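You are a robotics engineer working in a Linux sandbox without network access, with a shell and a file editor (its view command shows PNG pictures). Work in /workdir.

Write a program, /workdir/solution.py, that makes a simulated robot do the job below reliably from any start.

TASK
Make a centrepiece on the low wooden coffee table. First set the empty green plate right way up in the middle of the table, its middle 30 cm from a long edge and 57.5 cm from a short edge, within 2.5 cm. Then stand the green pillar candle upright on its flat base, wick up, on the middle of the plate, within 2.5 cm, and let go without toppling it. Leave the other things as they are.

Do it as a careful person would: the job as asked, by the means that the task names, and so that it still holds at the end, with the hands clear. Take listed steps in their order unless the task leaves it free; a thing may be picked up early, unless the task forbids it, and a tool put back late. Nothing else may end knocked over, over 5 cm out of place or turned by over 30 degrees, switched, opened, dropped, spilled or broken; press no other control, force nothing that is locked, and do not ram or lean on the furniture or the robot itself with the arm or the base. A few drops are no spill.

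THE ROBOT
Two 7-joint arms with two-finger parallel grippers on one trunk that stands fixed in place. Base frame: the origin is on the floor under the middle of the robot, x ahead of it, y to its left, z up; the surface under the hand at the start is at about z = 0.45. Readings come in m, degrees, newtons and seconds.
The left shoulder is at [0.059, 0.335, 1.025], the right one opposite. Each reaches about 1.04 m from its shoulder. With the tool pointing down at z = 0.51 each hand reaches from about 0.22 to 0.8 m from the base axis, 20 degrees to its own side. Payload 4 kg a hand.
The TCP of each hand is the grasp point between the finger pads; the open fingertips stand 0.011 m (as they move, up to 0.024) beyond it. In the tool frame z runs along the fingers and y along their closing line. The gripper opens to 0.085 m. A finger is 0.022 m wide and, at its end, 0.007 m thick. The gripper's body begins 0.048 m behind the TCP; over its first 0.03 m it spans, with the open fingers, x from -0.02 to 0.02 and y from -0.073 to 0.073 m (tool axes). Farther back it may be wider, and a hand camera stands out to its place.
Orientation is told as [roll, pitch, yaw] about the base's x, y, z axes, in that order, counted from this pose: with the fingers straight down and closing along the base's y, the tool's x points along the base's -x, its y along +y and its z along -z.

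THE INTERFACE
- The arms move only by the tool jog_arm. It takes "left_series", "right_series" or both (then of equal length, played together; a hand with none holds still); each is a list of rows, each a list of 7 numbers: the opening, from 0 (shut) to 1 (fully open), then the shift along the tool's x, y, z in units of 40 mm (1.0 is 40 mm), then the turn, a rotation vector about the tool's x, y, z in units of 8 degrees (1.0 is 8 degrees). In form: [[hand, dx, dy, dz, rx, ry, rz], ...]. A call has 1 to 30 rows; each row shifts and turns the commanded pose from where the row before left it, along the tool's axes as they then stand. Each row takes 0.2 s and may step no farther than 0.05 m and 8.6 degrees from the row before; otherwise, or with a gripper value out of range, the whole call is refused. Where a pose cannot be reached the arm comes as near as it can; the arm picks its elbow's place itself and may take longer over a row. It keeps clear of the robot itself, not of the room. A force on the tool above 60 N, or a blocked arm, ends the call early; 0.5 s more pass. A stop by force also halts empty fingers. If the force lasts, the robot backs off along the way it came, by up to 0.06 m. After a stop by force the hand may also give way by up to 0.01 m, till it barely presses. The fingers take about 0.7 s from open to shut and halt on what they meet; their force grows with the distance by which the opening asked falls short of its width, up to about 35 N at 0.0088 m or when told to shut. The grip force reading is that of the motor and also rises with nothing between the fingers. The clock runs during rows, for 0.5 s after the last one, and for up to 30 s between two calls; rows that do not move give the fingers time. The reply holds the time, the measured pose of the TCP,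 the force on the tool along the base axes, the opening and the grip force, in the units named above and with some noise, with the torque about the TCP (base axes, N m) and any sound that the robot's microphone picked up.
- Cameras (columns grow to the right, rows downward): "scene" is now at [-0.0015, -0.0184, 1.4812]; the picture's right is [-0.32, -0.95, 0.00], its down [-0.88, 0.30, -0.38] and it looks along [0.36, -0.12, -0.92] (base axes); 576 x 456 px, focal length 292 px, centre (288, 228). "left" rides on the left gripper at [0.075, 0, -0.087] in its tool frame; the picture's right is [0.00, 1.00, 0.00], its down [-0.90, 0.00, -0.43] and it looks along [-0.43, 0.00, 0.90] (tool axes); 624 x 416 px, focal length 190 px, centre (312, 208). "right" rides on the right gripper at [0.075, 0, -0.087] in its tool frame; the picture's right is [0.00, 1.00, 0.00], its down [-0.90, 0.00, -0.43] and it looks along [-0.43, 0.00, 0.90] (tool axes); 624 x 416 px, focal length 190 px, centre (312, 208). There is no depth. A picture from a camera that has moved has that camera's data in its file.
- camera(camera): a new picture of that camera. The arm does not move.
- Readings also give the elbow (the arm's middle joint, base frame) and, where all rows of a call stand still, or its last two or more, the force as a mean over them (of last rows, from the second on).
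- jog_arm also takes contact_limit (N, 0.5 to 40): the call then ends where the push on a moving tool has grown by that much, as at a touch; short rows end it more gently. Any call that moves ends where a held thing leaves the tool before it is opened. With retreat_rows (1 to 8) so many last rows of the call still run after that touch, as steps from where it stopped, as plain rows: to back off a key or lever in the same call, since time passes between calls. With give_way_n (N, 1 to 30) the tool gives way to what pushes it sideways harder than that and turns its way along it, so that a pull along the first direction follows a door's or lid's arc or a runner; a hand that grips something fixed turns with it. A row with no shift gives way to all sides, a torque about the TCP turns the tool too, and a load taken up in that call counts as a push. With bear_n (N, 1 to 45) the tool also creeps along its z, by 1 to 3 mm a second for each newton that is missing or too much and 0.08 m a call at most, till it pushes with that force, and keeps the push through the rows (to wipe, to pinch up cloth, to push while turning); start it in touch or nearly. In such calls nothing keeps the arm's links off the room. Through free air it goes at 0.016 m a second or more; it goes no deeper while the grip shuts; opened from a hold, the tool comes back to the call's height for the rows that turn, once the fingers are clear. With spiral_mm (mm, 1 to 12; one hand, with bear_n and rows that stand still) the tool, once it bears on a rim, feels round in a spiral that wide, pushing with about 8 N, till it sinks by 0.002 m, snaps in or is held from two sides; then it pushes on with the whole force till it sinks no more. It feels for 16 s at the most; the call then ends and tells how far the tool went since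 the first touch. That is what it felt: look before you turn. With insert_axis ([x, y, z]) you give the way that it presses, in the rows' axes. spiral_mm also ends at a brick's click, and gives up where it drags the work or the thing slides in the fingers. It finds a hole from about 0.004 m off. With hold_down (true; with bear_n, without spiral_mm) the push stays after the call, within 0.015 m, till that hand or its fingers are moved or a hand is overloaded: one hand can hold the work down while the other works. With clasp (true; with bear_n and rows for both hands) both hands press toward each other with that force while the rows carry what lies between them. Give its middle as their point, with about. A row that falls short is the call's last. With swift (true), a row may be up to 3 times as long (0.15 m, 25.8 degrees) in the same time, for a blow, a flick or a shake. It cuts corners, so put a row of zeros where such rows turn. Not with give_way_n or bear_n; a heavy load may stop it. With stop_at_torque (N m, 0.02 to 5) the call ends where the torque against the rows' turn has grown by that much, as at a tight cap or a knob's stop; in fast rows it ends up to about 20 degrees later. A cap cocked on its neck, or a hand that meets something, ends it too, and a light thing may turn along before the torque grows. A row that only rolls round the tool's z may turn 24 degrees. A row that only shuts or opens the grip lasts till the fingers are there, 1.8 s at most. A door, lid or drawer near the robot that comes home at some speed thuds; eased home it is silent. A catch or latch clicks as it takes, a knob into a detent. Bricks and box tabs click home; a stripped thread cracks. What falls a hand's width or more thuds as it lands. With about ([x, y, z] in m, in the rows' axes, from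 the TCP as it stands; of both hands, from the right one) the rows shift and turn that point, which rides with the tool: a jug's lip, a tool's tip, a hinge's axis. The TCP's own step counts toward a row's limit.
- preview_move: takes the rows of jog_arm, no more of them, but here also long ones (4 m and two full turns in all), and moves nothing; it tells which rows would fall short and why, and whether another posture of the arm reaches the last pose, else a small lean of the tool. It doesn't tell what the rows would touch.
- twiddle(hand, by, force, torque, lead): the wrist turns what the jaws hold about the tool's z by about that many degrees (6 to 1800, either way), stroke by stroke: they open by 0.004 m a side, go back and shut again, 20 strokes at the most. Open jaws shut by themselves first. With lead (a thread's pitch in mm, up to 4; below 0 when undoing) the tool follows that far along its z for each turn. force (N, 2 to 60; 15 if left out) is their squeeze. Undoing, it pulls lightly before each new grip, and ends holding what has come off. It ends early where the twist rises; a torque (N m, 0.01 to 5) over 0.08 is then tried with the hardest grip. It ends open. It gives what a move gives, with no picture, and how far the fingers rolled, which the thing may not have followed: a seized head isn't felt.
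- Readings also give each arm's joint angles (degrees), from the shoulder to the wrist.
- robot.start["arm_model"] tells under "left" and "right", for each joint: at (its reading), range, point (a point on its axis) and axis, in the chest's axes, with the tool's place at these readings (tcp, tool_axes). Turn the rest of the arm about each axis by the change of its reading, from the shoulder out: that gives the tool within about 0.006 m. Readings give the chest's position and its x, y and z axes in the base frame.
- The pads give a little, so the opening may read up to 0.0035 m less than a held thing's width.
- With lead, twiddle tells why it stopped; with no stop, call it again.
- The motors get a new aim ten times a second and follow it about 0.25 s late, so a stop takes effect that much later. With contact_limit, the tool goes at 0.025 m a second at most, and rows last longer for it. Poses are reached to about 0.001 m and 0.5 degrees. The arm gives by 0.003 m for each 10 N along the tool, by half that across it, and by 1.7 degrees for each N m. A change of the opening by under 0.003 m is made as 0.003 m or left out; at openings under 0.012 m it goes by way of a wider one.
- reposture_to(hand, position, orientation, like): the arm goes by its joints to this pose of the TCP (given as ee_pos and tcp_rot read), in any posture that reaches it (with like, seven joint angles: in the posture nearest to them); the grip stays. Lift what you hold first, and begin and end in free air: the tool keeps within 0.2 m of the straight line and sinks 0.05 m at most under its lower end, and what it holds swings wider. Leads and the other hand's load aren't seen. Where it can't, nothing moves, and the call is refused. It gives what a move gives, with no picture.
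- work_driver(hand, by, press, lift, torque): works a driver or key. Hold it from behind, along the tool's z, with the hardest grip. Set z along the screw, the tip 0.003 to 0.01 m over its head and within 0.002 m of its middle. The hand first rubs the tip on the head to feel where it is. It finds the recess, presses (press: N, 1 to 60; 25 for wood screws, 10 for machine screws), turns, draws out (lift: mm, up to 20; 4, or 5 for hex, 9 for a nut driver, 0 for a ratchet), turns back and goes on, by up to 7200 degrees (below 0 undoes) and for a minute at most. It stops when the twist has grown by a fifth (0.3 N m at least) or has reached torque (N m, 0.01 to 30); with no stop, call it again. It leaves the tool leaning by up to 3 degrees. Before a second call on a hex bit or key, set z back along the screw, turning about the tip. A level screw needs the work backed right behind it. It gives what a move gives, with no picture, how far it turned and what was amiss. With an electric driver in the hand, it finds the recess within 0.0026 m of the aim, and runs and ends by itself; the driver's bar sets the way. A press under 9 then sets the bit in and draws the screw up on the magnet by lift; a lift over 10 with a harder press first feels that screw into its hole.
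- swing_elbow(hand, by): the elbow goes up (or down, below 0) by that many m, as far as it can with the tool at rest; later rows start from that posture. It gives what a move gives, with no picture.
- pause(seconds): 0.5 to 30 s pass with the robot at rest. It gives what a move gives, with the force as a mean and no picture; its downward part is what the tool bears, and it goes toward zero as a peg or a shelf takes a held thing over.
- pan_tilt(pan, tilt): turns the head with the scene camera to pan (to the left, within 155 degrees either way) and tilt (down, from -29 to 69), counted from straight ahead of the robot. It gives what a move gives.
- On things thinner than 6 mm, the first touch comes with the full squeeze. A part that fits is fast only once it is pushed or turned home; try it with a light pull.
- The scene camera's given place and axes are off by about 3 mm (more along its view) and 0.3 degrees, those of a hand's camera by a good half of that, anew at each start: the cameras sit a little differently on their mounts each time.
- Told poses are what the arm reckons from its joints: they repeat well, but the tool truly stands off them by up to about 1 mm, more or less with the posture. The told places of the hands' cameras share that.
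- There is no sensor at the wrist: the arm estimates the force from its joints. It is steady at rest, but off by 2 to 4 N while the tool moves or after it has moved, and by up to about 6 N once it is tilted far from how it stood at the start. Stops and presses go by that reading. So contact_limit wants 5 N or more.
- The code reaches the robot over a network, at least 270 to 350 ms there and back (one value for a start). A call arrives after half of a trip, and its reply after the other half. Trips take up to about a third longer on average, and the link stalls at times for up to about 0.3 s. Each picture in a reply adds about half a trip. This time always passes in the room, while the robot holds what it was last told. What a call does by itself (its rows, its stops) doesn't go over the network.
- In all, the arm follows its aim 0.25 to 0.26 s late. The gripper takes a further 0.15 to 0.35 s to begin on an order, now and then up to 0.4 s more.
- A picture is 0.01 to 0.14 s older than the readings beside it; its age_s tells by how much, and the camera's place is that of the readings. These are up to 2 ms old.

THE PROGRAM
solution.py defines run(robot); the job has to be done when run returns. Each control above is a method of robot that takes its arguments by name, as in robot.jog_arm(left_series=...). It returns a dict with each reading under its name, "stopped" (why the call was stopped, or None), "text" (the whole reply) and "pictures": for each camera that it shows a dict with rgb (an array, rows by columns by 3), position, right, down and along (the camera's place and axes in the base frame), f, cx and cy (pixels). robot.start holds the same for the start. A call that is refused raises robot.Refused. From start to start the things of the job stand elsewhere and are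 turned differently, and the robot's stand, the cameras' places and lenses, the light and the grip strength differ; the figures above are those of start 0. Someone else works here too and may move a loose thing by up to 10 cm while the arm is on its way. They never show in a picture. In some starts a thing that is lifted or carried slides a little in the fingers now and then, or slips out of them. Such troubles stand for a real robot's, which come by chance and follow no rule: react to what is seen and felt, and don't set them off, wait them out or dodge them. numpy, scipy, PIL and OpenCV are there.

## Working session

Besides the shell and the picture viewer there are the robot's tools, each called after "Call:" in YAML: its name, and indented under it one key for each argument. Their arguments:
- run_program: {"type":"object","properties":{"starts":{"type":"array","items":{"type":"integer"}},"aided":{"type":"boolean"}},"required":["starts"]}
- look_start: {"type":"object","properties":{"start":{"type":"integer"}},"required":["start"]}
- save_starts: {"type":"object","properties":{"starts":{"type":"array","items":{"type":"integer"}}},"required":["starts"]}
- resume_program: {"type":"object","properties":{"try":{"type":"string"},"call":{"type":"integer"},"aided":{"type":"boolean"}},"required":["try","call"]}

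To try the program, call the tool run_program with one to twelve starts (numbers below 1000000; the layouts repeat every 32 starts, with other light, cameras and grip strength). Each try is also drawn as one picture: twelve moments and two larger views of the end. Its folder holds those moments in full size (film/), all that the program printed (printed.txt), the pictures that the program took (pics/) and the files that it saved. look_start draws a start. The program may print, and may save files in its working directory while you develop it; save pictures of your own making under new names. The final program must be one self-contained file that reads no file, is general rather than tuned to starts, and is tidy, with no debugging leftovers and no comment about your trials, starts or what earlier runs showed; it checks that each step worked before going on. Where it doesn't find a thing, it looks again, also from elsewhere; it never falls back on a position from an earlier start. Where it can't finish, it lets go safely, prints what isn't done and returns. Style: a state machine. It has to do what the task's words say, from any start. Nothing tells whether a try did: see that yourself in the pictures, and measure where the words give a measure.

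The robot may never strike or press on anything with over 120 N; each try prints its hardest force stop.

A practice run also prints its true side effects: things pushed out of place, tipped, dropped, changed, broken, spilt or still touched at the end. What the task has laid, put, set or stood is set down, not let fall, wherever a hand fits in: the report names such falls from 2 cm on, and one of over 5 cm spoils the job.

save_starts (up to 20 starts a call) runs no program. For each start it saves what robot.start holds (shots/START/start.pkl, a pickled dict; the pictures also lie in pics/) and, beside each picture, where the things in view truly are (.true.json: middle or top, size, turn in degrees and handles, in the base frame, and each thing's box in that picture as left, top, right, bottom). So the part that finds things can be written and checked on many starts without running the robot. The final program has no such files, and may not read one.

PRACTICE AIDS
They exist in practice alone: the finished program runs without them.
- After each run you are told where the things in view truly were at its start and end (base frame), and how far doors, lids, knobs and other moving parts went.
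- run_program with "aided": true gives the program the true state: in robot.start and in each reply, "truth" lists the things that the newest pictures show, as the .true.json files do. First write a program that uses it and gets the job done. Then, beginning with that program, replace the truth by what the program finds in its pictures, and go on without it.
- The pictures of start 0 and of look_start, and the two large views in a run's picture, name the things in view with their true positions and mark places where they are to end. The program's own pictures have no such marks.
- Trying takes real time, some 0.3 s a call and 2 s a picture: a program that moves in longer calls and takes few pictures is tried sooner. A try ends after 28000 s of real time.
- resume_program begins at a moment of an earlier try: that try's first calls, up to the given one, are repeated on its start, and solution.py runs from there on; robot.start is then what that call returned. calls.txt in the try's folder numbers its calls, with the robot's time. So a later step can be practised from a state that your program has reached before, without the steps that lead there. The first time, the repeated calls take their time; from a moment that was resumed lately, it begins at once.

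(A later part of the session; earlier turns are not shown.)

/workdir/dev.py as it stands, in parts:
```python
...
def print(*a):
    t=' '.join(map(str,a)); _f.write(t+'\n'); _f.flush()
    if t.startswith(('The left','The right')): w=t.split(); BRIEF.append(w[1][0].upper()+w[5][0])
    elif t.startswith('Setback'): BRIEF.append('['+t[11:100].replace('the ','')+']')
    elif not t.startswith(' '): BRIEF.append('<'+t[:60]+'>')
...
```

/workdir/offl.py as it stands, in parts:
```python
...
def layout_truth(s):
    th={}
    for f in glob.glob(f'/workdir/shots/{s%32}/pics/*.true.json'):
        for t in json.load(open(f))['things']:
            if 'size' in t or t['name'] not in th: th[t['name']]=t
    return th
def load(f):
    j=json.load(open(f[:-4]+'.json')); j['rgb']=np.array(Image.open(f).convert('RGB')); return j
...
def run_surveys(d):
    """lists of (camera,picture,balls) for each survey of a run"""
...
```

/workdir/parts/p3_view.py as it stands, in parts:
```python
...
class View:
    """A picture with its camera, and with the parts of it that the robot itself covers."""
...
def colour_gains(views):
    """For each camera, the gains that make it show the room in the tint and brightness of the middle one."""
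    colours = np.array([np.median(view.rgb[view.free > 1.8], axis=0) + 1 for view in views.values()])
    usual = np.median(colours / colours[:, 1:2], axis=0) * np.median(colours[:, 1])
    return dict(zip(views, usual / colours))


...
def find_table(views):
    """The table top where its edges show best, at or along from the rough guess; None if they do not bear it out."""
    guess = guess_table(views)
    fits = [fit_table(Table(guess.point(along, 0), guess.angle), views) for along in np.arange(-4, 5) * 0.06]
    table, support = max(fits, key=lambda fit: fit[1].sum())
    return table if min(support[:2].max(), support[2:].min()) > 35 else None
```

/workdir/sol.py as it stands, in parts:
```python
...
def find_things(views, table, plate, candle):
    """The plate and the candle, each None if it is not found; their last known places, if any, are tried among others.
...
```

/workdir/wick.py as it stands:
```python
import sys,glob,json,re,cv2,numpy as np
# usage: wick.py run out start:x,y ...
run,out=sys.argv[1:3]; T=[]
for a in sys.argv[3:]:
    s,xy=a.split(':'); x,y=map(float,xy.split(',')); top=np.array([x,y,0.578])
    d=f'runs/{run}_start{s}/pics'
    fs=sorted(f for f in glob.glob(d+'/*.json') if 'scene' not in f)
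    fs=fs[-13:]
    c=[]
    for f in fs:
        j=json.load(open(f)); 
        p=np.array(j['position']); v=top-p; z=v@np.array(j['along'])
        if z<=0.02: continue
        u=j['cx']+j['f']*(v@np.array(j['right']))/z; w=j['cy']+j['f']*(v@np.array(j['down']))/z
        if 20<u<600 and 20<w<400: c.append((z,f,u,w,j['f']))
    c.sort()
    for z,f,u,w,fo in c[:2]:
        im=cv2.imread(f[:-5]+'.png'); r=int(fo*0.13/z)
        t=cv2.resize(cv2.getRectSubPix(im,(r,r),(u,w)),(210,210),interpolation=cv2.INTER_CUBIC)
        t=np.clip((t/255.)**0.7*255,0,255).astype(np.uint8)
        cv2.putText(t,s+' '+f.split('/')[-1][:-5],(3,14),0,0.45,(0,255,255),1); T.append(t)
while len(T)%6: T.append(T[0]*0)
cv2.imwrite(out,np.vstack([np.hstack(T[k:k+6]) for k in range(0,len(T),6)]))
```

View /workdir/v/w.png

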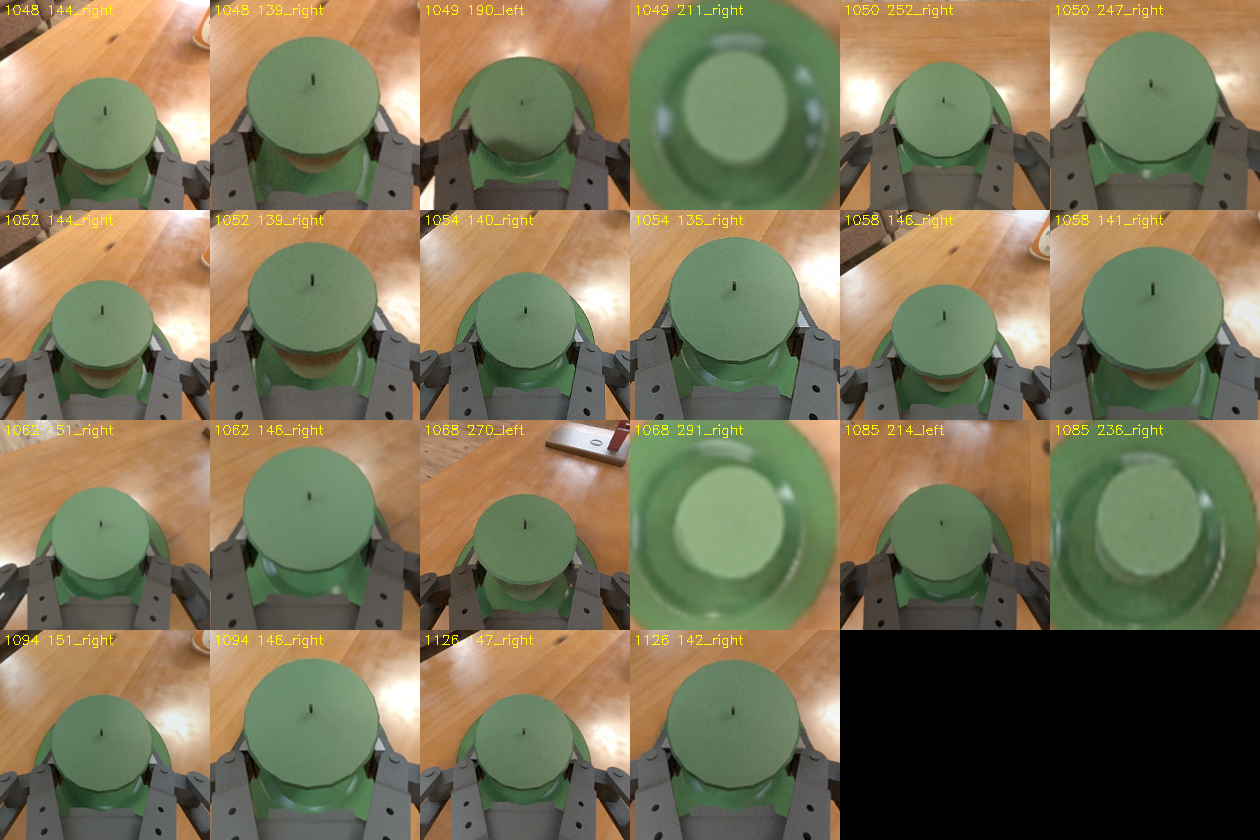

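Call:
run_program:
  starts: [1057,1026,2023,2076,2091]
  aided: false

```text
start 1057: the program ran to its end; ended at 334 s after 216 calls; force stops 0; side effects: none; picture: runs/040_start1057/film.png
truly, at the start (base frame, m): side plate middle [0.59, -0.224, 0.461], turned -44.0 degrees; coffee table top top [0.548, -0.159, 0.45], turned -45.0 degrees; pillar candle middle [0.616, -0.191, 0.496], turned -46.0 degrees
truly, at the end (base frame, m): side plate middle [0.549, -0.155, 0.461], turned -43.0 degrees; coffee table top top [0.548, -0.159, 0.45], turned -45.0 degrees; pillar candle middle [0.548, -0.153, 0.515], turned -16.0 degrees; lever nutcracker lever middle [0.247, -0.431, 0.62], turned to 0.0 degrees (shut 0.0, open 75.0)
truly, parts that move: lever nutcracker lever turns from 0 (shut) to 75 (open) degrees: 0 at the start, 0 to 0 on the way, 0 at the end; television remote channel key slides from 0 (shut) to 3 (open) mm: -0 at the start, -0 to -0 on the way, -0 at the end
The right hand moves the candle to [ 0.406 -0.333  0.51 ].
The left hand moves the plate to [ 0.547 -0.156  0.461].
The left hand moves the candle to [ 0.548 -0.153  0.515].
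The centrepiece is made.

start 1026: the program ran to its end; ended at 294 s after 190 calls; force stops 0; side effects: none; picture: runs/040_start1026/film.png
truly, at the start (base frame, m): side plate middle [0.562, -0.032, 0.461], turned 123.0 degrees; coffee table top top [0.548, -0.159, 0.45], turned -45.0 degrees; pillar candle middle [0.758, -0.034, 0.483], turned -46.0 degrees
truly, at the end (base frame, m): side plate middle [0.552, -0.158, 0.461], turned 138.0 degrees; coffee table top top [0.548, -0.159, 0.45], turned -45.0 degrees; pillar candle middle [0.553, -0.153, 0.515], turned -146.0 degrees; lever nutcracker lever middle [0.247, -0.431, 0.62], turned to 0.0 degrees (shut 0.0, open 75.0)
truly, parts that move: lever nutcracker lever turns from 0 (shut) to 75 (open) degrees: 0 at the start, 0 to 0 on the way, 0 at the end; television remote channel key slides from 0 (shut) to 3 (open) mm: -0 at the start, -0 to -0 on the way, -0 at the end
The left hand moves the plate to [ 0.549 -0.156  0.461].
Setback in REACH: the plate is no longer where it was.
The left hand moves the plate to [ 0.549 -0.156  0.461].
The right hand moves the candle to [ 0.552 -0.155  0.515].
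The centrepiece is made.

start 2023: the program ran to its end; ended at 227 s after 153 calls; force stops 0; side effects: none; picture: runs/040_start2023/film.png
truly, at the start (base frame, m): side plate middle [0.554, 0.11, 0.461], turned 156.0 degrees; coffee table top top [0.7, -0.175, 0.45], turned 0.0 degrees; pillar candle middle [0.76, 0.089, 0.483], turned -1.0 degrees
truly, at the end (base frame, m): side plate middle [0.705, -0.181, 0.461], turned 141.0 degrees; coffee table top top [0.7, -0.175, 0.45], turned 0.0 degrees; pillar candle middle [0.704, -0.179, 0.515], turned 60.0 degrees; lever nutcracker lever middle [0.679, -0.58, 0.62], turned to 0.0 degrees (shut 0.0, open 75.0)
truly, parts that move: lever nutcracker lever turns from 0 (shut) to 75 (open) degrees: 0 at the start, 0 to 0 on the way, 0 at the end; television remote channel key slides from 0 (shut) to 3 (open) mm: -0 at the start, -0 to -0 on the way, -0 at the end
The right hand moves the plate to [ 0.698 -0.174  0.461].
The right hand moves the candle to [ 0.704 -0.179  0.515].
The centrepiece is made.

start 2076: the program ran to its end; ended at 385 s after 261 calls; force stops 0; side effects: none; picture: runs/040_start2076/film.png
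truly, at the start (base frame, m): side plate middle [0.458, -0.033, 0.461], turned 84.0 degrees; coffee table top top [0.513, -0.124, 0.45], turned -45.0 degrees; pillar candle middle [0.722, -0.053, 0.483], turned -46.0 degrees
truly, at the end (base frame, m): side plate middle [0.515, -0.118, 0.461], turned 55.0 degrees; coffee table top top [0.513, -0.124, 0.45], turned -45.0 degrees; pillar candle middle [0.515, -0.121, 0.515], turned -88.0 degrees; lever nutcracker lever middle [0.212, -0.395, 0.62], turned to 0.0 degrees (shut 0.0, open 75.0)
truly, parts that move: lever nutcracker lever turns from 0 (shut) to 75 (open) degrees: 0 at the start, 0 to 0 on the way, 0 at the end; television remote power key slides from 0 (shut) to 3 (open) mm: -0 at the start, -0 to -0 on the way, -0 at the end; television remote channel key slides from 0 (shut) to 3 (open) mm: -0 at the start, -0 to -0 on the way, -0 at the end
The right hand moves the plate to [ 0.514 -0.123  0.461].
The right hand moves the candle to [ 0.519 -0.122  0.515].
Setback in CARRY: the candle has slipped out of the fingers.
The left hand moves the plate to [ 0.514 -0.123  0.461].
The right hand moves the candle to [ 0.516 -0.119  0.515].
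The centrepiece is made.

start 2091: the program ran to its end; ended at 224 s after 148 calls; force stops 0; side effects: none; picture: runs/040_start2091/film.png
truly, at the start (base frame, m): side plate middle [0.726, -0.091, 0.461], turned 73.0 degrees; coffee table top top [0.775, 0.1, 0.45], turned 90.0 degrees; pillar candle middle [0.577, 0.065, 0.483], turned 89.0 degrees
truly, at the end (base frame, m): side plate middle [0.776, 0.098, 0.461], turned 89.0 degrees; coffee table top top [0.775, 0.1, 0.45], turned 90.0 degrees; pillar candle middle [0.775, 0.102, 0.515], turned 83.0 degrees
truly, parts that move: television remote power key slides from 0 (shut) to 3 (open) mm: -0 at the start, -0 to -0 on the way, -0 at the end; television remote channel key slides from 0 (shut) to 3 (open) mm: -0 at the start, -0 to -0 on the way, -0 at the end; lever nutcracker lever turns from 0 (shut) to 75 (open) degrees: 0 at the start, 0 to 0 on the way, 0 at the end
The right hand moves the plate to [0.774 0.102 0.461].
The left hand moves the candle to [0.775 0.1   0.515].
The centrepiece is made.
```

```bash
cd /workdir && cp solution.py solution_040.py; python wick.py 040 v/w40.png 1057:0.548,-0.153 1026:0.553,-0.153 2023:0.704,-0.179 2076:0.515,-0.121 2091:0.775,0.102
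```

```text
(no output)
```

View /workdir/v/w40.png

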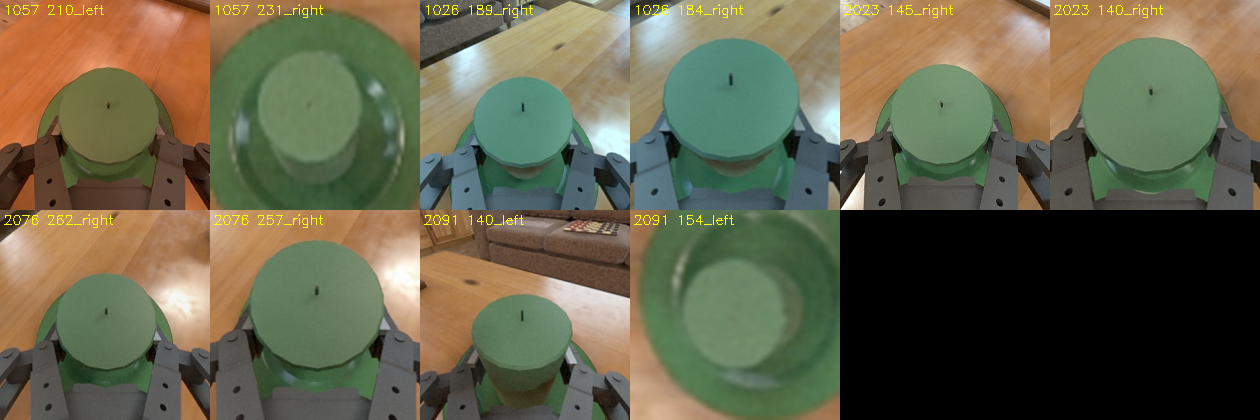

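Call:
run_program:
  starts: [3008,3009,3011,3014,3016,3020,3023,3026,3029,3033,3035,3037]
  aided: false

```text
start 3008: the program ran to its end; ended at 346 s after 217 calls; force stops 0; side effects: none; picture: runs/041_start3008/film.png
truly, at the start (base frame, m): side plate middle [0.525, 0.03, 0.461], turned -46.0 degrees; coffee table top top [0.477, -0.159, 0.45], turned -45.0 degrees; pillar candle middle [0.538, -0.183, 0.483], turned -46.0 degrees
truly, at the end (base frame, m): side plate middle [0.476, -0.155, 0.461], turned -61.0 degrees; coffee table top top [0.477, -0.159, 0.45], turned -45.0 degrees; pillar candle middle [0.477, -0.154, 0.515], turned 41.0 degrees; lever nutcracker lever middle [0.176, -0.431, 0.62], turned to 0.0 degrees (shut 0.0, open 75.0)
truly, parts that move: lever nutcracker lever turns from 0 (shut) to 75 (open) degrees: 0 at the start, 0 to 0 on the way, 0 at the end; television remote power key slides from 0 (shut) to 3 (open) mm: -0 at the start, -0 to -0 on the way, -0 at the end; television remote channel key slides from 0 (shut) to 3 (open) mm: -0 at the start, -0 to -0 on the way, -0 at the end
The right hand moves the candle to [ 0.407 -0.371  0.51 ].
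The left hand moves the plate to [ 0.477 -0.159  0.461].
The left hand moves the candle to [ 0.478 -0.156  0.515].
The centrepiece is made.

start 3009: the program ran to its end; ended at 605 s after 397 calls; force stops 0; side effects: none; picture: runs/041_start3009/film.png
truly, at the start (base frame, m): side plate middle [0.59, -0.224, 0.461], turned -44.0 degrees; coffee table top top [0.548, -0.159, 0.45], turned -45.0 degrees; pillar candle middle [0.616, -0.191, 0.496], turned -46.0 degrees; lever nutcracker lever middle [0.247, -0.431, 0.62], turned to 0.0 degrees (shut 0.0, open 75.0)
truly, at the end (base frame, m): side plate middle [0.551, -0.161, 0.461], turned -26.0 degrees; coffee table top top [0.548, -0.159, 0.45], turned -45.0 degrees; pillar candle middle [0.553, -0.162, 0.515], turned 141.0 degrees; lever nutcracker lever middle [0.247, -0.431, 0.62], turned to 0.0 degrees (shut 0.0, open 75.0)
truly, parts that move: lever nutcracker lever turns from 0 (shut) to 75 (open) degrees: 0 at the start, 0 to 0 on the way, 0 at the end; television remote channel key slides from 0 (shut) to 3 (open) mm: -0 at the start, -0 to -0 on the way, -0 at the end; television remote power key slides from 0 (shut) to 3 (open) mm: -0 at the start, -0 to -0 on the way, -0 at the end
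The right hand moves the candle to [0.619 0.054 0.51 ].
Setback in GRASP: the candle does not sit well in the fingers.
The right hand moves the candle to [0.619 0.054 0.51 ].
The right hand moves the plate to [ 0.548 -0.158  0.461].
The left hand moves the candle to [ 0.553 -0.16   0.515].
Setback in SET_DOWN: the candle does not come to stand.
The left hand moves the candle to [ 0.551 -0.162  0.515].
Setback in REACH: the candle is no longer where it was.
The left hand moves the candle to [ 0.552 -0.162  0.515].
The centrepiece is made.

start 3011: the program ran to its end; ended at 350 s after 217 calls; force stops 0; side effects: none; picture: runs/041_start3011/film.png
truly, at the start (base frame, m): side plate middle [0.378, -0.032, 0.461], turned 92.0 degrees; coffee table top top [0.513, -0.124, 0.45], turned -45.0 degrees; pillar candle middle [0.605, -0.111, 0.483], turned -46.0 degrees
truly, at the end (base frame, m): side plate middle [0.517, -0.125, 0.461], turned 106.0 degrees; coffee table top top [0.513, -0.124, 0.45], turned -45.0 degrees; pillar candle middle [0.515, -0.124, 0.515], turned 60.0 degrees; lever nutcracker lever middle [0.212, -0.395, 0.62], turned to 0.0 degrees (shut 0.0, open 75.0)
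truly, parts that move: lever nutcracker lever turns from 0 (shut) to 75 (open) degrees: 0 at the start, 0 to 0 on the way, 0 at the end; television remote channel key slides from 0 (shut) to 3 (open) mm: -0 at the start, -0 to -0 on the way, -0 at the end
The right hand moves the candle to [ 0.421 -0.316  0.51 ].
The left hand moves the plate to [ 0.51  -0.121  0.461].
The left hand moves the candle to [ 0.514 -0.123  0.515].
The centrepiece is made.

start 3014: the program ran to its end; ended at 257 s after 154 calls; force stops 0; side effects: none; picture: runs/041_start3014/film.png
truly, at the start (base frame, m): side plate middle [0.658, -0.048, 0.495], turned 93.0 degrees; coffee table top top [0.513, -0.124, 0.45], turned -45.0 degrees; pillar candle middle [0.73, -0.028, 0.482], turned -38.0 degrees
truly, at the end (base frame, m): side plate middle [0.516, -0.124, 0.461], turned 100.0 degrees; coffee table top top [0.513, -0.124, 0.45], turned -45.0 degrees; pillar candle middle [0.516, -0.122, 0.515], turned 50.0 degrees; lever nutcracker lever middle [0.212, -0.395, 0.62], turned to 0.0 degrees (shut 0.0, open 75.0)
truly, parts that move: lever nutcracker lever turns from 0 (shut) to 75 (open) degrees: 0 at the start, 0 to 0 on the way, 0 at the end; television remote channel key slides from 0 (shut) to 3 (open) mm: -0 at the start, -0 to -0 on the way, -0 at the end; television remote power key slides from 0 (shut) to 3 (open) mm: -0 at the start, -0 to -0 on the way, -0 at the end
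The right hand moves the plate to [ 0.513 -0.125  0.461].
The right hand moves the candle to [ 0.517 -0.126  0.515].
The centrepiece is made.

start 3016: the program ran to its end; ended at 356 s after 221 calls; force stops 0; side effects: none; picture: runs/041_start3016/film.png
truly, at the start (base frame, m): side plate middle [0.697, 0.191, 0.461], turned -66.0 degrees; coffee table top top [0.513, -0.124, 0.45], turned -45.0 degrees; pillar candle middle [0.659, -0.061, 0.483], turned -46.0 degrees
truly, at the end (base frame, m): side plate middle [0.514, -0.123, 0.461], turned -49.0 degrees; coffee table top top [0.513, -0.124, 0.45], turned -45.0 degrees; pillar candle middle [0.513, -0.121, 0.515], turned -176.0 degrees; lever nutcracker lever middle [0.212, -0.395, 0.62], turned to 0.0 degrees (shut 0.0, open 75.0)
truly, parts that move: lever nutcracker lever turns from 0 (shut) to 75 (open) degrees: 0 at the start, 0 to 0 on the way, 0 at the end; television remote channel key slides from 0 (shut) to 3 (open) mm: -0 at the start, -0 to -0 on the way, -0 at the end; television remote power key slides from 0 (shut) to 3 (open) mm: -0 at the start, -0 to -0 on the way, -0 at the end
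The right hand moves the candle to [ 0.723 -0.159  0.51 ].
The right hand moves the plate to [ 0.511 -0.123  0.461].
The right hand moves the candle to [ 0.514 -0.122  0.515].
The centrepiece is made.

start 3020: the program ran to its end; ended at 624 s after 424 calls; force stops 0; side effects: none; picture: runs/041_start3020/film.png
truly, at the start (base frame, m): side plate middle [0.572, -0.154, 0.461], turned -170.0 degrees; coffee table top top [0.513, -0.124, 0.45], turned -45.0 degrees; pillar candle middle [0.612, -0.126, 0.497], turned -49.0 degrees
truly, at the end (base frame, m): side plate middle [0.511, -0.13, 0.461], turned -142.0 degrees; coffee table top top [0.513, -0.124, 0.45], turned -45.0 degrees; pillar candle middle [0.51, -0.129, 0.515], turned 180.0 degrees; lever nutcracker lever middle [0.212, -0.395, 0.62], turned to 0.0 degrees (shut 0.0, open 75.0)
truly, parts that move: lever nutcracker lever turns from 0 (shut) to 75 (open) degrees: 0 at the start, 0 to 0 on the way, 0 at the end; television remote channel key slides from 0 (shut) to 3 (open) mm: -0 at the start, -0 to -0 on the way, -0 at the end; television remote power key slides from 0 (shut) to 3 (open) mm: -0 at the start, -0 to -0 on the way, -0 at the end
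The right hand moves the candle to [0.581 0.089 0.51 ].
The right hand moves the plate to [ 0.51  -0.123  0.461].
The left hand moves the candle to [ 0.511 -0.128  0.515].
The left hand moves the candle to [0.51  0.089 0.51 ].
Setback in CARRY: the plate is no longer where it was.
The right hand moves the plate to [ 0.51  -0.123  0.461].
The left hand moves the candle to [ 0.51  -0.13   0.515].
The centrepiece is made.

start 3023: the program ran to its end; ended at 523 s after 334 calls; force stops 0; side effects: none; picture: runs/041_start3023/film.png
truly, at the start (base frame, m): side plate middle [0.498, 0.067, 0.461], turned 42.0 degrees; coffee table top top [0.65, -0.125, 0.45], turned 0.0 degrees; pillar candle middle [0.71, 0.015, 0.483], turned -1.0 degrees; food can middle [0.73, 0.142, 0.504], turned 0.0 degrees
truly, at the end (base frame, m): side plate middle [0.643, -0.121, 0.461], turned 10.0 degrees; coffee table top top [0.65, -0.125, 0.45], turned 0.0 degrees; pillar candle middle [0.642, -0.12, 0.515], turned 89.0 degrees; lever nutcracker lever middle [0.629, -0.53, 0.62], turned to 0.1 degrees (shut 0.0, open 75.0)
truly, parts that move: lever nutcracker lever turns from 0 (shut) to 75 (open) degrees: 0 at the start, 0 to 0.1 on the way, 0.1 at the end; television remote channel key slides from 0 (shut) to 3 (open) mm: -0 at the start, -0 to -0 on the way, -0 at the end; television remote power key slides from 0 (shut) to 3 (open) mm: -0 at the start, -0 to -0 on the way, -0 at the end
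The right hand moves the candle to [ 0.798 -0.276  0.51 ].
Setback in CARRY: the candle has slipped out of the fingers.
The right hand moves the candle to [ 0.798 -0.276  0.51 ].
The right hand moves the plate to [ 0.648 -0.126  0.461].
The right hand moves the candle to [ 0.65  -0.13   0.515].
The left hand moves the candle to [ 0.642 -0.121  0.515].
The centrepiece is made.

start 3026: the program ran to its end; ended at 516 s after 315 calls; force stops 0; side effects: none; picture: runs/041_start3026/film.png
truly, at the start (base frame, m): side plate middle [0.578, 0.1, 0.461], turned -56.0 degrees; coffee table top top [0.548, -0.159, 0.45], turned -45.0 degrees; pillar candle middle [0.635, -0.156, 0.483], turned -46.0 degrees
truly, at the end (base frame, m): side plate middle [0.549, -0.164, 0.461], turned -55.0 degrees; coffee table top top [0.548, -0.159, 0.45], turned -45.0 degrees; pillar candle middle [0.547, -0.161, 0.515], turned 30.0 degrees; lever nutcracker lever middle [0.247, -0.431, 0.62], turned to 0.0 degrees (shut 0.0, open 75.0)
truly, parts that move: lever nutcracker lever turns from 0 (shut) to 75 (open) degrees: 0 at the start, 0 to 0 on the way, 0 at the end; television remote channel key slides from 0 (shut) to 3 (open) mm: -0 at the start, -0 to -0 on the way, -0 at the end
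The right hand moves the candle to [ 0.724 -0.228  0.51 ].
Setback in GRASP: the candle does not sit well in the fingers.
The right hand moves the candle to [ 0.724 -0.228  0.51 ].
Setback in CARRY: the candle has slipped out of the fingers.
The left hand moves the candle to [ 0.335 -0.159  0.51 ].
The right hand moves the plate to [ 0.547 -0.158  0.461].
The left hand moves the candle to [ 0.547 -0.163  0.515].
The centrepiece is made.

start 3029: the program ran to its end; ended at 336 s after 217 calls; force stops 0; side effects: none; picture: runs/041_start3029/film.png
truly, at the start (base frame, m): side plate middle [0.707, -0.101, 0.461], turned 108.0 degrees; coffee table top top [0.825, 0.05, 0.45], turned 90.0 degrees; pillar candle middle [0.698, 0.11, 0.483], turned 89.0 degrees
truly, at the end (base frame, m): side plate middle [0.831, 0.043, 0.461], turned 105.0 degrees; coffee table top top [0.825, 0.05, 0.45], turned 90.0 degrees; pillar candle middle [0.831, 0.043, 0.515], turned 119.0 degrees
truly, parts that move: television remote channel key slides from 0 (shut) to 3 (open) mm: -0 at the start, -0 to -0 on the way, -0 at the end; television remote power key slides from 0 (shut) to 3 (open) mm: -0 at the start, -0 to -0 on the way, -0 at the end; lever nutcracker lever turns from 0 (shut) to 75 (open) degrees: 0 at the start, 0 to 0 on the way, 0 at the end
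The left hand moves the candle to [0.726 0.224 0.51 ].
The right hand moves the plate to [0.826 0.049 0.461].
The left hand moves the candle to [0.831 0.043 0.515].
The centrepiece is made.

start 3033: the program ran to its end; ended at 282 s after 200 calls; force stops 0; side effects: none; picture: runs/041_start3033/film.png
truly, at the start (base frame, m): side plate middle [0.582, 0.049, 0.461], turned 5.0 degrees; coffee table top top [0.513, -0.124, 0.45], turned -45.0 degrees; pillar candle middle [0.771, 0.051, 0.483], turned -46.0 degrees
truly, at the end (base frame, m): side plate middle [0.515, -0.119, 0.461], turned -10.0 degrees; coffee table top top [0.513, -0.124, 0.45], turned -45.0 degrees; pillar candle middle [0.518, -0.11, 0.515], turned -180.0 degrees; lever nutcracker lever middle [0.212, -0.395, 0.62], turned to 0.0 degrees (shut 0.0, open 75.0)
truly, parts that move: lever nutcracker lever turns from 0 (shut) to 75 (open) degrees: 0 at the start, 0 to 0 on the way, 0 at the end; television remote channel key slides from 0 (shut) to 3 (open) mm: -0 at the start, -0 to -0 on the way, -0 at the end
The left hand moves the plate to [ 0.514 -0.122  0.461].
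The left hand moves the candle to [ 0.515 -0.119  0.515].
Setback in GRASP: the candle does not sit well in the fingers.
The right hand moves the candle to [ 0.515 -0.119  0.515].
The centrepiece is made.

start 3035: the program ran to its end; ended at 335 s after 215 calls; force stops 0; side effects: none; picture: runs/041_start3035/film.png
truly, at the start (base frame, m): side plate middle [0.483, 0.074, 0.461], turned -13.0 degrees; coffee table top top [0.513, -0.124, 0.45], turned -45.0 degrees; pillar candle middle [0.625, 0.043, 0.483], turned -46.0 degrees
truly, at the end (base frame, m): side plate middle [0.512, -0.121, 0.461], turned -13.0 degrees; coffee table top top [0.513, -0.124, 0.45], turned -45.0 degrees; pillar candle middle [0.521, -0.127, 0.515], turned 141.0 degrees; lever nutcracker lever middle [0.212, -0.395, 0.62], turned to 0.0 degrees (shut 0.0, open 75.0)
truly, parts that move: lever nutcracker lever turns from 0 (shut) to 75 (open) degrees: 0 at the start, 0 to 0 on the way, 0 at the end; television remote channel key slides from 0 (shut) to 3 (open) mm: -0 at the start, -0 to -0 on the way, -0 at the end; television remote power key slides from 0 (shut) to 3 (open) mm: -0 at the start, -0 to -0 on the way, -0 at the end
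The right hand moves the candle to [ 0.724 -0.052  0.51 ].
The left hand moves the plate to [ 0.512 -0.123  0.461].
The right hand moves the candle to [ 0.513 -0.121  0.515].
The centrepiece is made.

start 3037: the program ran to its end; ended at 330 s after 217 calls; force stops 0; side effects: none; picture: runs/041_start3037/film.png
truly, at the start (base frame, m): side plate middle [0.557, -0.181, 0.461], turned 96.0 degrees; coffee table top top [0.477, -0.159, 0.45], turned -45.0 degrees; pillar candle middle [0.596, -0.14, 0.498], turned -48.0 degrees
truly, at the end (base frame, m): side plate middle [0.481, -0.157, 0.461], turned 111.0 degrees; coffee table top top [0.477, -0.159, 0.45], turned -45.0 degrees; pillar candle middle [0.482, -0.155, 0.515], turned 105.0 degrees; lever nutcracker lever middle [0.176, -0.431, 0.62], turned to 0.0 degrees (shut 0.0, open 75.0)
truly, parts that move: lever nutcracker lever turns from 0 (shut) to 75 (open) degrees: 0 at the start, 0 to 0 on the way, 0 at the end; television remote power key slides from 0 (shut) to 3 (open) mm: -0 at the start, -0 to -0 on the way, -0 at the end; television remote channel key slides from 0 (shut) to 3 (open) mm: -0 at the start, -0 to -0 on the way, -0 at the end
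The right hand moves the candle to [0.582 0.092 0.51 ].
The right hand moves the plate to [ 0.476 -0.156  0.461].
The left hand moves the candle to [ 0.482 -0.154  0.515].
The centrepiece is made.
```

```bash
cd /workdir; python wick.py 041 v/w.png 3008:0.477,-0.154 3009:0.553,-0.162 3011:0.515,-0.124 3014:0.516,-0.122 3016:0.513,-0.121 3020:0.51,-0.129 3023:0.642,-0.12 3026:0.547,-0.161 3029:0.831,0.043 3033:0.518,-0.11 3035:0.521,-0.127 3037:0.482,-0.155
cat > t_after.py <<'E'
from offl import *
import sys
np.set_printoptions(suppress=True,precision=3)
for d in sys.argv[1:]:
    print(d); P=C=None
    for k,S in enumerate(run_surveys(d)):
        if k==0: G=colour_gains({c:View(p,*b) for c,p,b in S[-3:]})
        V=[View(p,*b,G[c]) for c,p,b in S]
        if k==0: t=find_table(V); print(' table',t.middle)
        P,C=find_things(V,t,P,C); print(' ',k,'plate',P.centre,round(P.tilt,1),'candle',C.centre,C.axis)
E
python t_after.py runs/041_start3020 runs/041_start3023 runs/041_start3009 runs/040_start2076
```

```text
runs/041_start3020
 table [ 0.51  -0.123  0.45 ]
  0 plate [ 0.571 -0.153  0.461] 0.0 candle [ 0.611 -0.124  0.493] [0.71  0.682 0.177]
  1 plate [ 0.573 -0.153  0.461] 0.0 candle [0.58  0.091 0.51 ] [0. 0. 1.]
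  2 plate [ 0.511 -0.128  0.461] 0.0 candle [0.58  0.091 0.51 ] [0. 0. 1.]
  3 plate [ 0.506 -0.144  0.461] 0.0 candle [ 0.514 -0.125  0.515] [0. 0. 1.]
  4 plate [ 0.515 -0.088  0.461] 0.0 candle [0.51 0.13 0.51] [0. 0. 1.]
  5 plate [ 0.51  -0.13   0.461] 0.0 candle [0.511 0.13  0.51 ] [0. 0. 1.]
  6 plate [ 0.51  -0.129  0.461] 0.0 candle [ 0.509 -0.129  0.515] [0. 0. 1.]
runs/041_start3023
 table [ 0.648 -0.126  0.45 ]
  0 plate [0.498 0.066 0.461] 0.0 candle [0.707 0.014 0.483] [-0.017 -1.     0.   ]
  1 plate [0.498 0.065 0.461] 0.0 candle [ 0.724 -0.01   0.483] [-0.175  0.985  0.   ]
  2 plate [0.498 0.065 0.461] 0.0 candle [ 0.801 -0.274  0.51 ] [0. 0. 1.]
  3 plate [ 0.65  -0.13   0.461] 0.0 candle [ 0.8   -0.274  0.51 ] [0. 0. 1.]
  4 plate [ 0.642 -0.121  0.461] 0.0 candle [ 0.653 -0.135  0.515] [0. 0. 1.]
  5 plate [ 0.642 -0.121  0.461] 0.0 candle [ 0.642 -0.121  0.515] [0. 0. 1.]
runs/041_start3009
 table [ 0.548 -0.158  0.45 ]
  0 plate [ 0.588 -0.225  0.461] 0.0 candle [ 0.616 -0.191  0.496] [0.689 0.708 0.154]
  1 plate [ 0.59  -0.225  0.461] 0.0 candle [ 0.615 -0.192  0.496] [0.703 0.699 0.133]
  2 plate [ 0.59  -0.224  0.461] 0.0 candle [0.62  0.055 0.51 ] [0. 0. 1.]
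  3 plate [ 0.553 -0.16   0.461] 0.0 candle [0.62  0.055 0.51 ] [0. 0. 1.]
  4 plate [ 0.551 -0.162  0.461] 0.0 candle [0.621 0.061 0.51 ] [0. 0. 1.]
  5 plate [ 0.552 -0.162  0.461] 0.0 candle [0.67  0.104 0.51 ] [0. 0. 1.]
  6 plate [ 0.551 -0.162  0.461] 0.0 candle [ 0.554 -0.163  0.515] [0. 0. 1.]
runs/040_start2076
 table [ 0.514 -0.123  0.45 ]
  0 plate [ 0.459 -0.034  0.461] 0.0 candle [ 0.724 -0.054  0.483] [-0.718 -0.696  0.   ]
  1 plate [ 0.519 -0.122  0.461] 0.0 candle [ 0.724 -0.054  0.483] [-0.719 -0.695  0.   ]
  2 plate [ 0.598 -0.106  0.461] 0.0 candle [ 0.792 -0.208  0.483] [-0.697 -0.717  0.   ]
  3 plate [ 0.516 -0.119  0.461] 0.0 candle [ 0.791 -0.208  0.483] [-0.699 -0.715  0.   ]
  4 plate [ 0.517 -0.118  0.461] 0.0 candle [ 0.517 -0.121  0.515] [0. 0. 1.]
```

View /workdir/v/w.png

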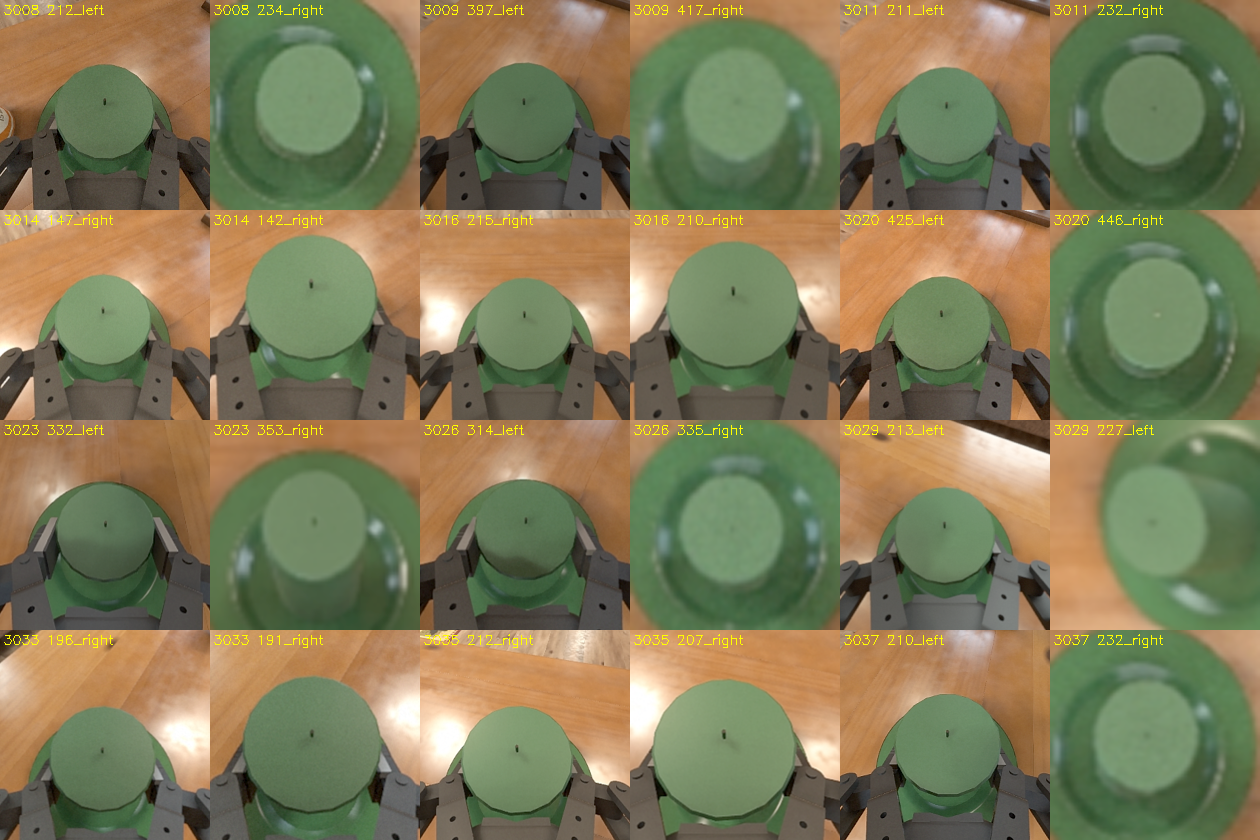

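View /workdir/runs/041_start3023/film.png

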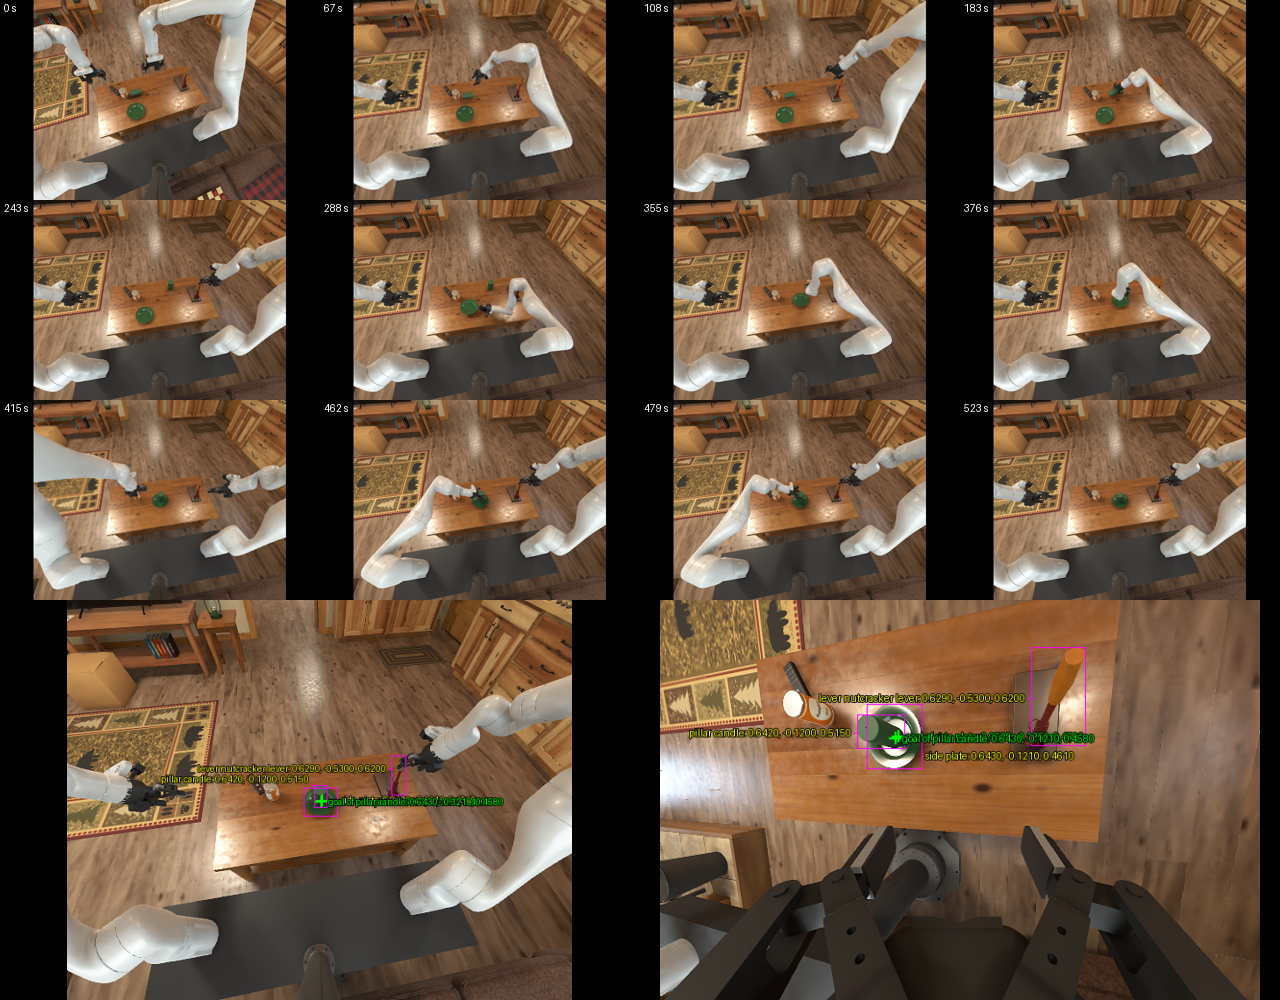

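```bash
cd /workdir; cat parts/p6*.py | sed -n '/^class Planner/,$p'; python - <<'E'
from offl import *
th=layout_truth(15)
for k,v in th.items():
    if 'nut' in k: print(v)
E
```

```text
class Planner:
    """Chooses hand, posture, grip and path for moving one thing, with room to spare and low over the table."""
    CARRY_STEPS = 16
    POSTURES = np.radians([[pan, 45, swivel, 90, roll, bend, spin] for pan, swivel in ((-25, -30), (0, 0), (25, 30))
                           for roll, bend in ((-90, 60), (0, 60), (90, 60), (-60, -60), (60, -60))
                           for spin in (-120, 0, 120)])

    def __init__(self, rig, homes, space, thing):
        self.rig, self.homes, self.space, self.thing = rig, homes, space, thing
        self.random = np.random.default_rng()
        ways = heading(np.arange(0, 360, 15))
        self.escape = ways[space.room(thing.surface() + 0.02 * UP + 0.03 * ways[:, None], 0).argmax()]

    def free_grips(self, thing):
        """The grips that leave the hand room, each with its cost."""
        found = []
        for grip in thing.grips():
            centres, radii = hand_balls(grip.gap)
            centres = placed(grip.way[:-2], centres)
            cost = grip.strain + shortfall(self.space.room(centres, radii).min(), 0.04, 0.004)
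            wrist = placed(grip.way, np.array([[0, 0, -Arm.TOOL_TO_WRIST]]))
            if cost < np.inf and over_table(centres, radii).min() > -0.001 and trunk_distance(wrist).min() > 0.07:
                found.append((grip, cost))
        return found

    def posture_cost(self, hand, joints, swinging=False):
        """The cost of passing through postures (paths, steps, joints): joints near their ends, links near anything."""
        arm, idle = self.rig.arms[hand], self.rig.balls(OTHER[hand])
        cost = shortfall(arm.freedom(joints).min(axis=-1), 30, 7)
        open_paths = cost < np.inf
        centres, radii = arm.balls(joints[open_paths], FULL_GAP)
        big, idle_big = radii > (0.015 if swinging else 0.04), idle[1] > 0.015
        centres, radii = centres[..., big, :], radii[big]
        links = slice(None) if swinging else slice(len(Arm.LINK_RADII))
        room = np.minimum(self.space.arm_room(centres[..., links, :], radii[links]),
                          over_table(centres[..., links, :], radii[links]) - 0.08 * swinging)
        apart = cdist(centres.reshape(-1, 3), idle[0][idle_big]) - idle[1][idle_big]
        apart = np.minimum(apart.min(axis=1).reshape(centres.shape[:-1]), trunk_distance(centres)) - radii
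        cost[open_paths] += shortfall(np.minimum(room, apart.min(axis=-1)).min(axis=-1), 0.08, 0.02)
        return cost

    def follow(self, hand, joints, paths):
        """The postures along tool paths (paths, steps, 4, 4), and their cost."""
        trail, worst = [], 0
        for goals in np.swapaxes(paths, 0, 1):
            joints, miss = self.rig.arms[hand].solve(joints, goals, 3)
            trail.append(joints)
            worst = np.maximum(worst, miss)
        trail = np.stack(trail, axis=1)
        travel = np.abs(np.diff(trail, axis=1)).max(axis=-1)
        straight = np.degrees(np.abs(trail[..., 5])).min(axis=-1)  # a straight wrist has to spin to turn the tool
        cost = self.posture_cost(hand, trail) + 0.1 * travel.sum(axis=-1) + shortfall(straight, 30, 0) / 2
        return trail, np.where((worst < 0.003) & (travel.max(axis=-1) < 0.6), cost, np.inf)

    def swing_cost(self, hand, start, end):
        line = np.linspace(start, end, 10, axis=1)
        return self.posture_cost(hand, line, swinging=True) / 2 + 0.15 * np.abs(end - start).max(axis=-1)

    def holds(self):
        """The ways in which a hand can lift the thing."""
        grips, found = self.free_grips(self.thing), []
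        for hand in HANDS if grips else ():
            arm = self.rig.arms[hand]
            which = np.repeat(np.arange(len(grips)), len(self.POSTURES))
            ways = np.array([grip.way for grip, _ in grips])[which]
            joints, miss = arm.solve(np.tile(self.POSTURES, (len(grips), 1)), ways[:, 0], 14)
            joints = (joints + np.pi) % (2 * np.pi) - np.pi
            _, distinct = np.unique(np.column_stack([which, (joints / 0.7).round()]), axis=0, return_index=True)
            keep = distinct[(miss[distinct] < 0.002) & (arm.freedom(joints[distinct]) > 7)]
            trail, cost = self.follow(hand, joints[keep], ways[keep])
            cost += self.swing_cost(hand, self.rig.joints(hand), joints[keep])
            found += [Hold(hand, grips[each][0], path[0], path[-1], grips[each][1] + extra)
                      for each, path, extra in zip(which[keep], trail, cost) if extra < np.inf]
        return found

    def carry(self, hold, put):
        """One of the many paths from a lifted pose to another, before it is raised over what is in the way."""
        start, end, centre = hold.grip.lifted, put.lifted, hold.grip.held.centre
        rotation, dip = Rotation.from_matrix(end[:3, :3] @ start[:3, :3].T).as_rotvec(), 0
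        if norm(rotation) > 2.2:
            rotation -= self.random.choice([0, 2 * np.pi], p=[0.6, 0.4]) * unit(rotation)
            dip = self.random.choice([0, 1.0, 1.3])  # lets a thing hang under the hand while it is turned over
        share = np.linspace(0, 1, self.CARRY_STEPS)[:, None]
        lead, bow = self.random.choice([-1, 0, 0, 1]) * share * (1 - share), np.sin(np.pi * share)
        axes = Rotation.from_rotvec((share - lead) * rotation).as_matrix() @ start[:3, :3]
        axes = Rotation.from_rotvec(dip * bow * np.cross(UP, axes[..., 2])).as_matrix() @ axes
        first = placed(start, centre)[0] + self.random.choice([0, 0.02, 0.04]) * self.escape
        last = placed(end, centre)[0]
        detour = self.random.choice([0, 0, 0.06, 0.12]) * heading(self.random.uniform(0, 360))
        middle = first + (share + lead) * (last - first) + bow * detour
        return np.concatenate([[start], make_pose(middle - axes @ centre, axes)])

    def raised(self, paths, held):
        """The paths lifted just over what is in the way, and their cost: how easily and how badly the load may fall."""
        centres, radii = hand_balls(self.thing.HELD_GAP)
        load = np.array([each.surface() for each in held])
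        radii = np.concatenate([radii, np.zeros(load.shape[1])])
        balls = np.concatenate([placed(paths, centres), placed(paths, load[:, None])], axis=2)
        steps = np.arange(paths.shape[1])
        at_start, at_end = (np.maximum(self.space.room(balls[:, [end]], radii) - 0.004, 0.004) for end in (0, -1))
        margin = np.minimum(at_start + 0.003 * steps, np.minimum(at_end, 0.025))
        lift = ndimage.maximum_filter1d(self.space.lift(balls, radii, margin), 3, axis=1)
        lift = (lift[:, None] - 0.02 * np.abs(steps - steps[:, None])).max(axis=-1)
        load = balls[:, :, len(centres):]
        middle, fall = load.mean(axis=2), over_table(load, 0) + lift
        brink = -self.space.table.beyond_edge(middle).max(axis=1)
        length = norm(np.diff(middle, axis=1)).sum(axis=1)
        pivot_lever = np.abs(dot(np.cross(middle - paths[..., :3, 3], UP), paths[..., :3, 1])).max(axis=1)
        harm = 12 * (fall.max(axis=1) + fall.mean(axis=1)) + shortfall(brink, 0.15, -1)
        return shifted(paths, lift[..., None] * UP), harm + 80 * np.maximum(pivot_lever - 0.04, 0) + length

    def best_plan(self, holds, target):
        """Tries pairs of a hold and a way to set the thing down, then more paths for the best; None if all fail."""
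        puts = [(hand, put, cost) for put, cost in self.free_grips(target)
                for hand in HANDS if self.within_reach(hand, put)]
        pairs = [(hold, put, hold.cost + cost) for hand, put, cost in puts for hold in holds
                 if (hand, put.style) == (hold.hand, hold.grip.style)]
        if not pairs:
            return None
        costs = np.array([cost for *_, cost in pairs])
        order = np.argsort(costs - 1.5 * self.random.gumbel(size=len(costs)))
        plans = self.plans([pairs[each] for each in np.resize(order, 700)], target)
        plans += self.plans([(plan.hold, plan.put, plan.grips_cost) for plan in plans[:8]] * 25, target)
        return min(plans, key=lambda plan: plan.cost, default=None)

    def within_reach(self, hand, grip):
        arm = self.rig.arms[hand]
        return norm(placed(grip.grasp, np.array([0, 0, -arm.TOOL_TO_WRIST]))[0] - arm.shoulder) < arm.span

    def plans(self, pairs, target):
        found = []
        for hand in HANDS:
            own = [pair for pair in pairs if pair[0].hand == hand]
            if not own:
                continue
            carries, cost = self.raised(np.array([self.carry(hold, put) for hold, put, *_ in own]),
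                                        [hold.grip.held for hold, *_ in own])
            paths = np.concatenate([carries, [put.way[::-1] for _, put, *_ in own]], axis=1)
            trail, arm_cost = self.follow(hand, np.array([hold.joints for hold, *_ in own]), paths)
            cost += arm_cost + self.swing_cost(hand, trail[:, -1], self.homes[hand])
            found += [Plan(self.thing, hold, carry, put, target, first, first + rest)
                      for (hold, put, first), carry, rest in zip(own, carries, cost) if rest < np.inf]
        return sorted(found, key=lambda plan: plan.cost)
{'name': 'lever nutcracker lever', 'centre': [0.629, -0.53, 0.62], 'handles': [[0.643, -0.53, 0.704]], 'moves': 'turns', 'axis': [0.0, 1.0, 0.0], 'pivot': [0.605, -0.53, 0.501], 'now': 0.0, 'shut_open': [0.0, 75.0], 'box': [393, 213, 415, 258]}
```

```bash
cd /workdir && ls runs/041_start3023/film; python - <<'E'
import glob,json
fs=sorted(glob.glob('runs/041_start3023/pics/*_right.json'))
print([(f.split('/')[-1][:3],[round(x,2) for x in json.load(open(f))['position']]) for f in fs if json.load(open(f))['position'][2]<0.95])
E
```

```text
00_0s.png
01_67s.png
02_108s.png
03_183s.png
04_243s.png
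05_288s.png
06_355s.png
07_376s.png
08_415s.png
09_462s.png
10_479s.png
11_523s.png
[('036', [0.7, -0.18, 0.74]), ('040', [0.7, -0.18, 0.61]), ('044', [0.71, -0.16, 0.55]), ('051', [0.71, -0.12, 0.53]), ('091', [0.73, -0.2, 0.74]), ('095', [0.73, -0.2, 0.6]), ('099', [0.73, -0.18, 0.54]), ('105', [0.74, -0.15, 0.53]), ('109', [0.78, -0.19, 0.57]), ('113', [0.8, -0.22, 0.63]), ('117', [0.8, -0.25, 0.67]), ('121', [0.78, -0.29, 0.67]), ('126', [0.77, -0.29, 0.67]), ('161', [0.42, -0.18, 0.76]), ('165', [0.42, -0.18, 0.58]), ('169', [0.42, -0.14, 0.53]), ('175', [0.42, -0.11, 0.53]), ('179', [0.4, -0.08, 0.53]), ('183', [0.39, -0.07, 0.53]), ('187', [0.43, -0.13, 0.53]), ('191', [0.5, -0.24, 0.53]), ('226', [0.72, -0.25, 0.83]), ('230', [0.72, -0.25, 0.74]), ('234', [0.74, -0.26, 0.68]), ('240', [0.78, -0.27, 0.67]), ('244', [0.77, -0.26, 0.67]), ('248', [0.74, -0.23, 0.67]), ('252', [0.7, -0.18, 0.7]), ('256', [0.63, -0.12, 0.73]), ('261', [0.63, -0.12, 0.7]), ('266', [0.62, -0.11, 0.7])]
```

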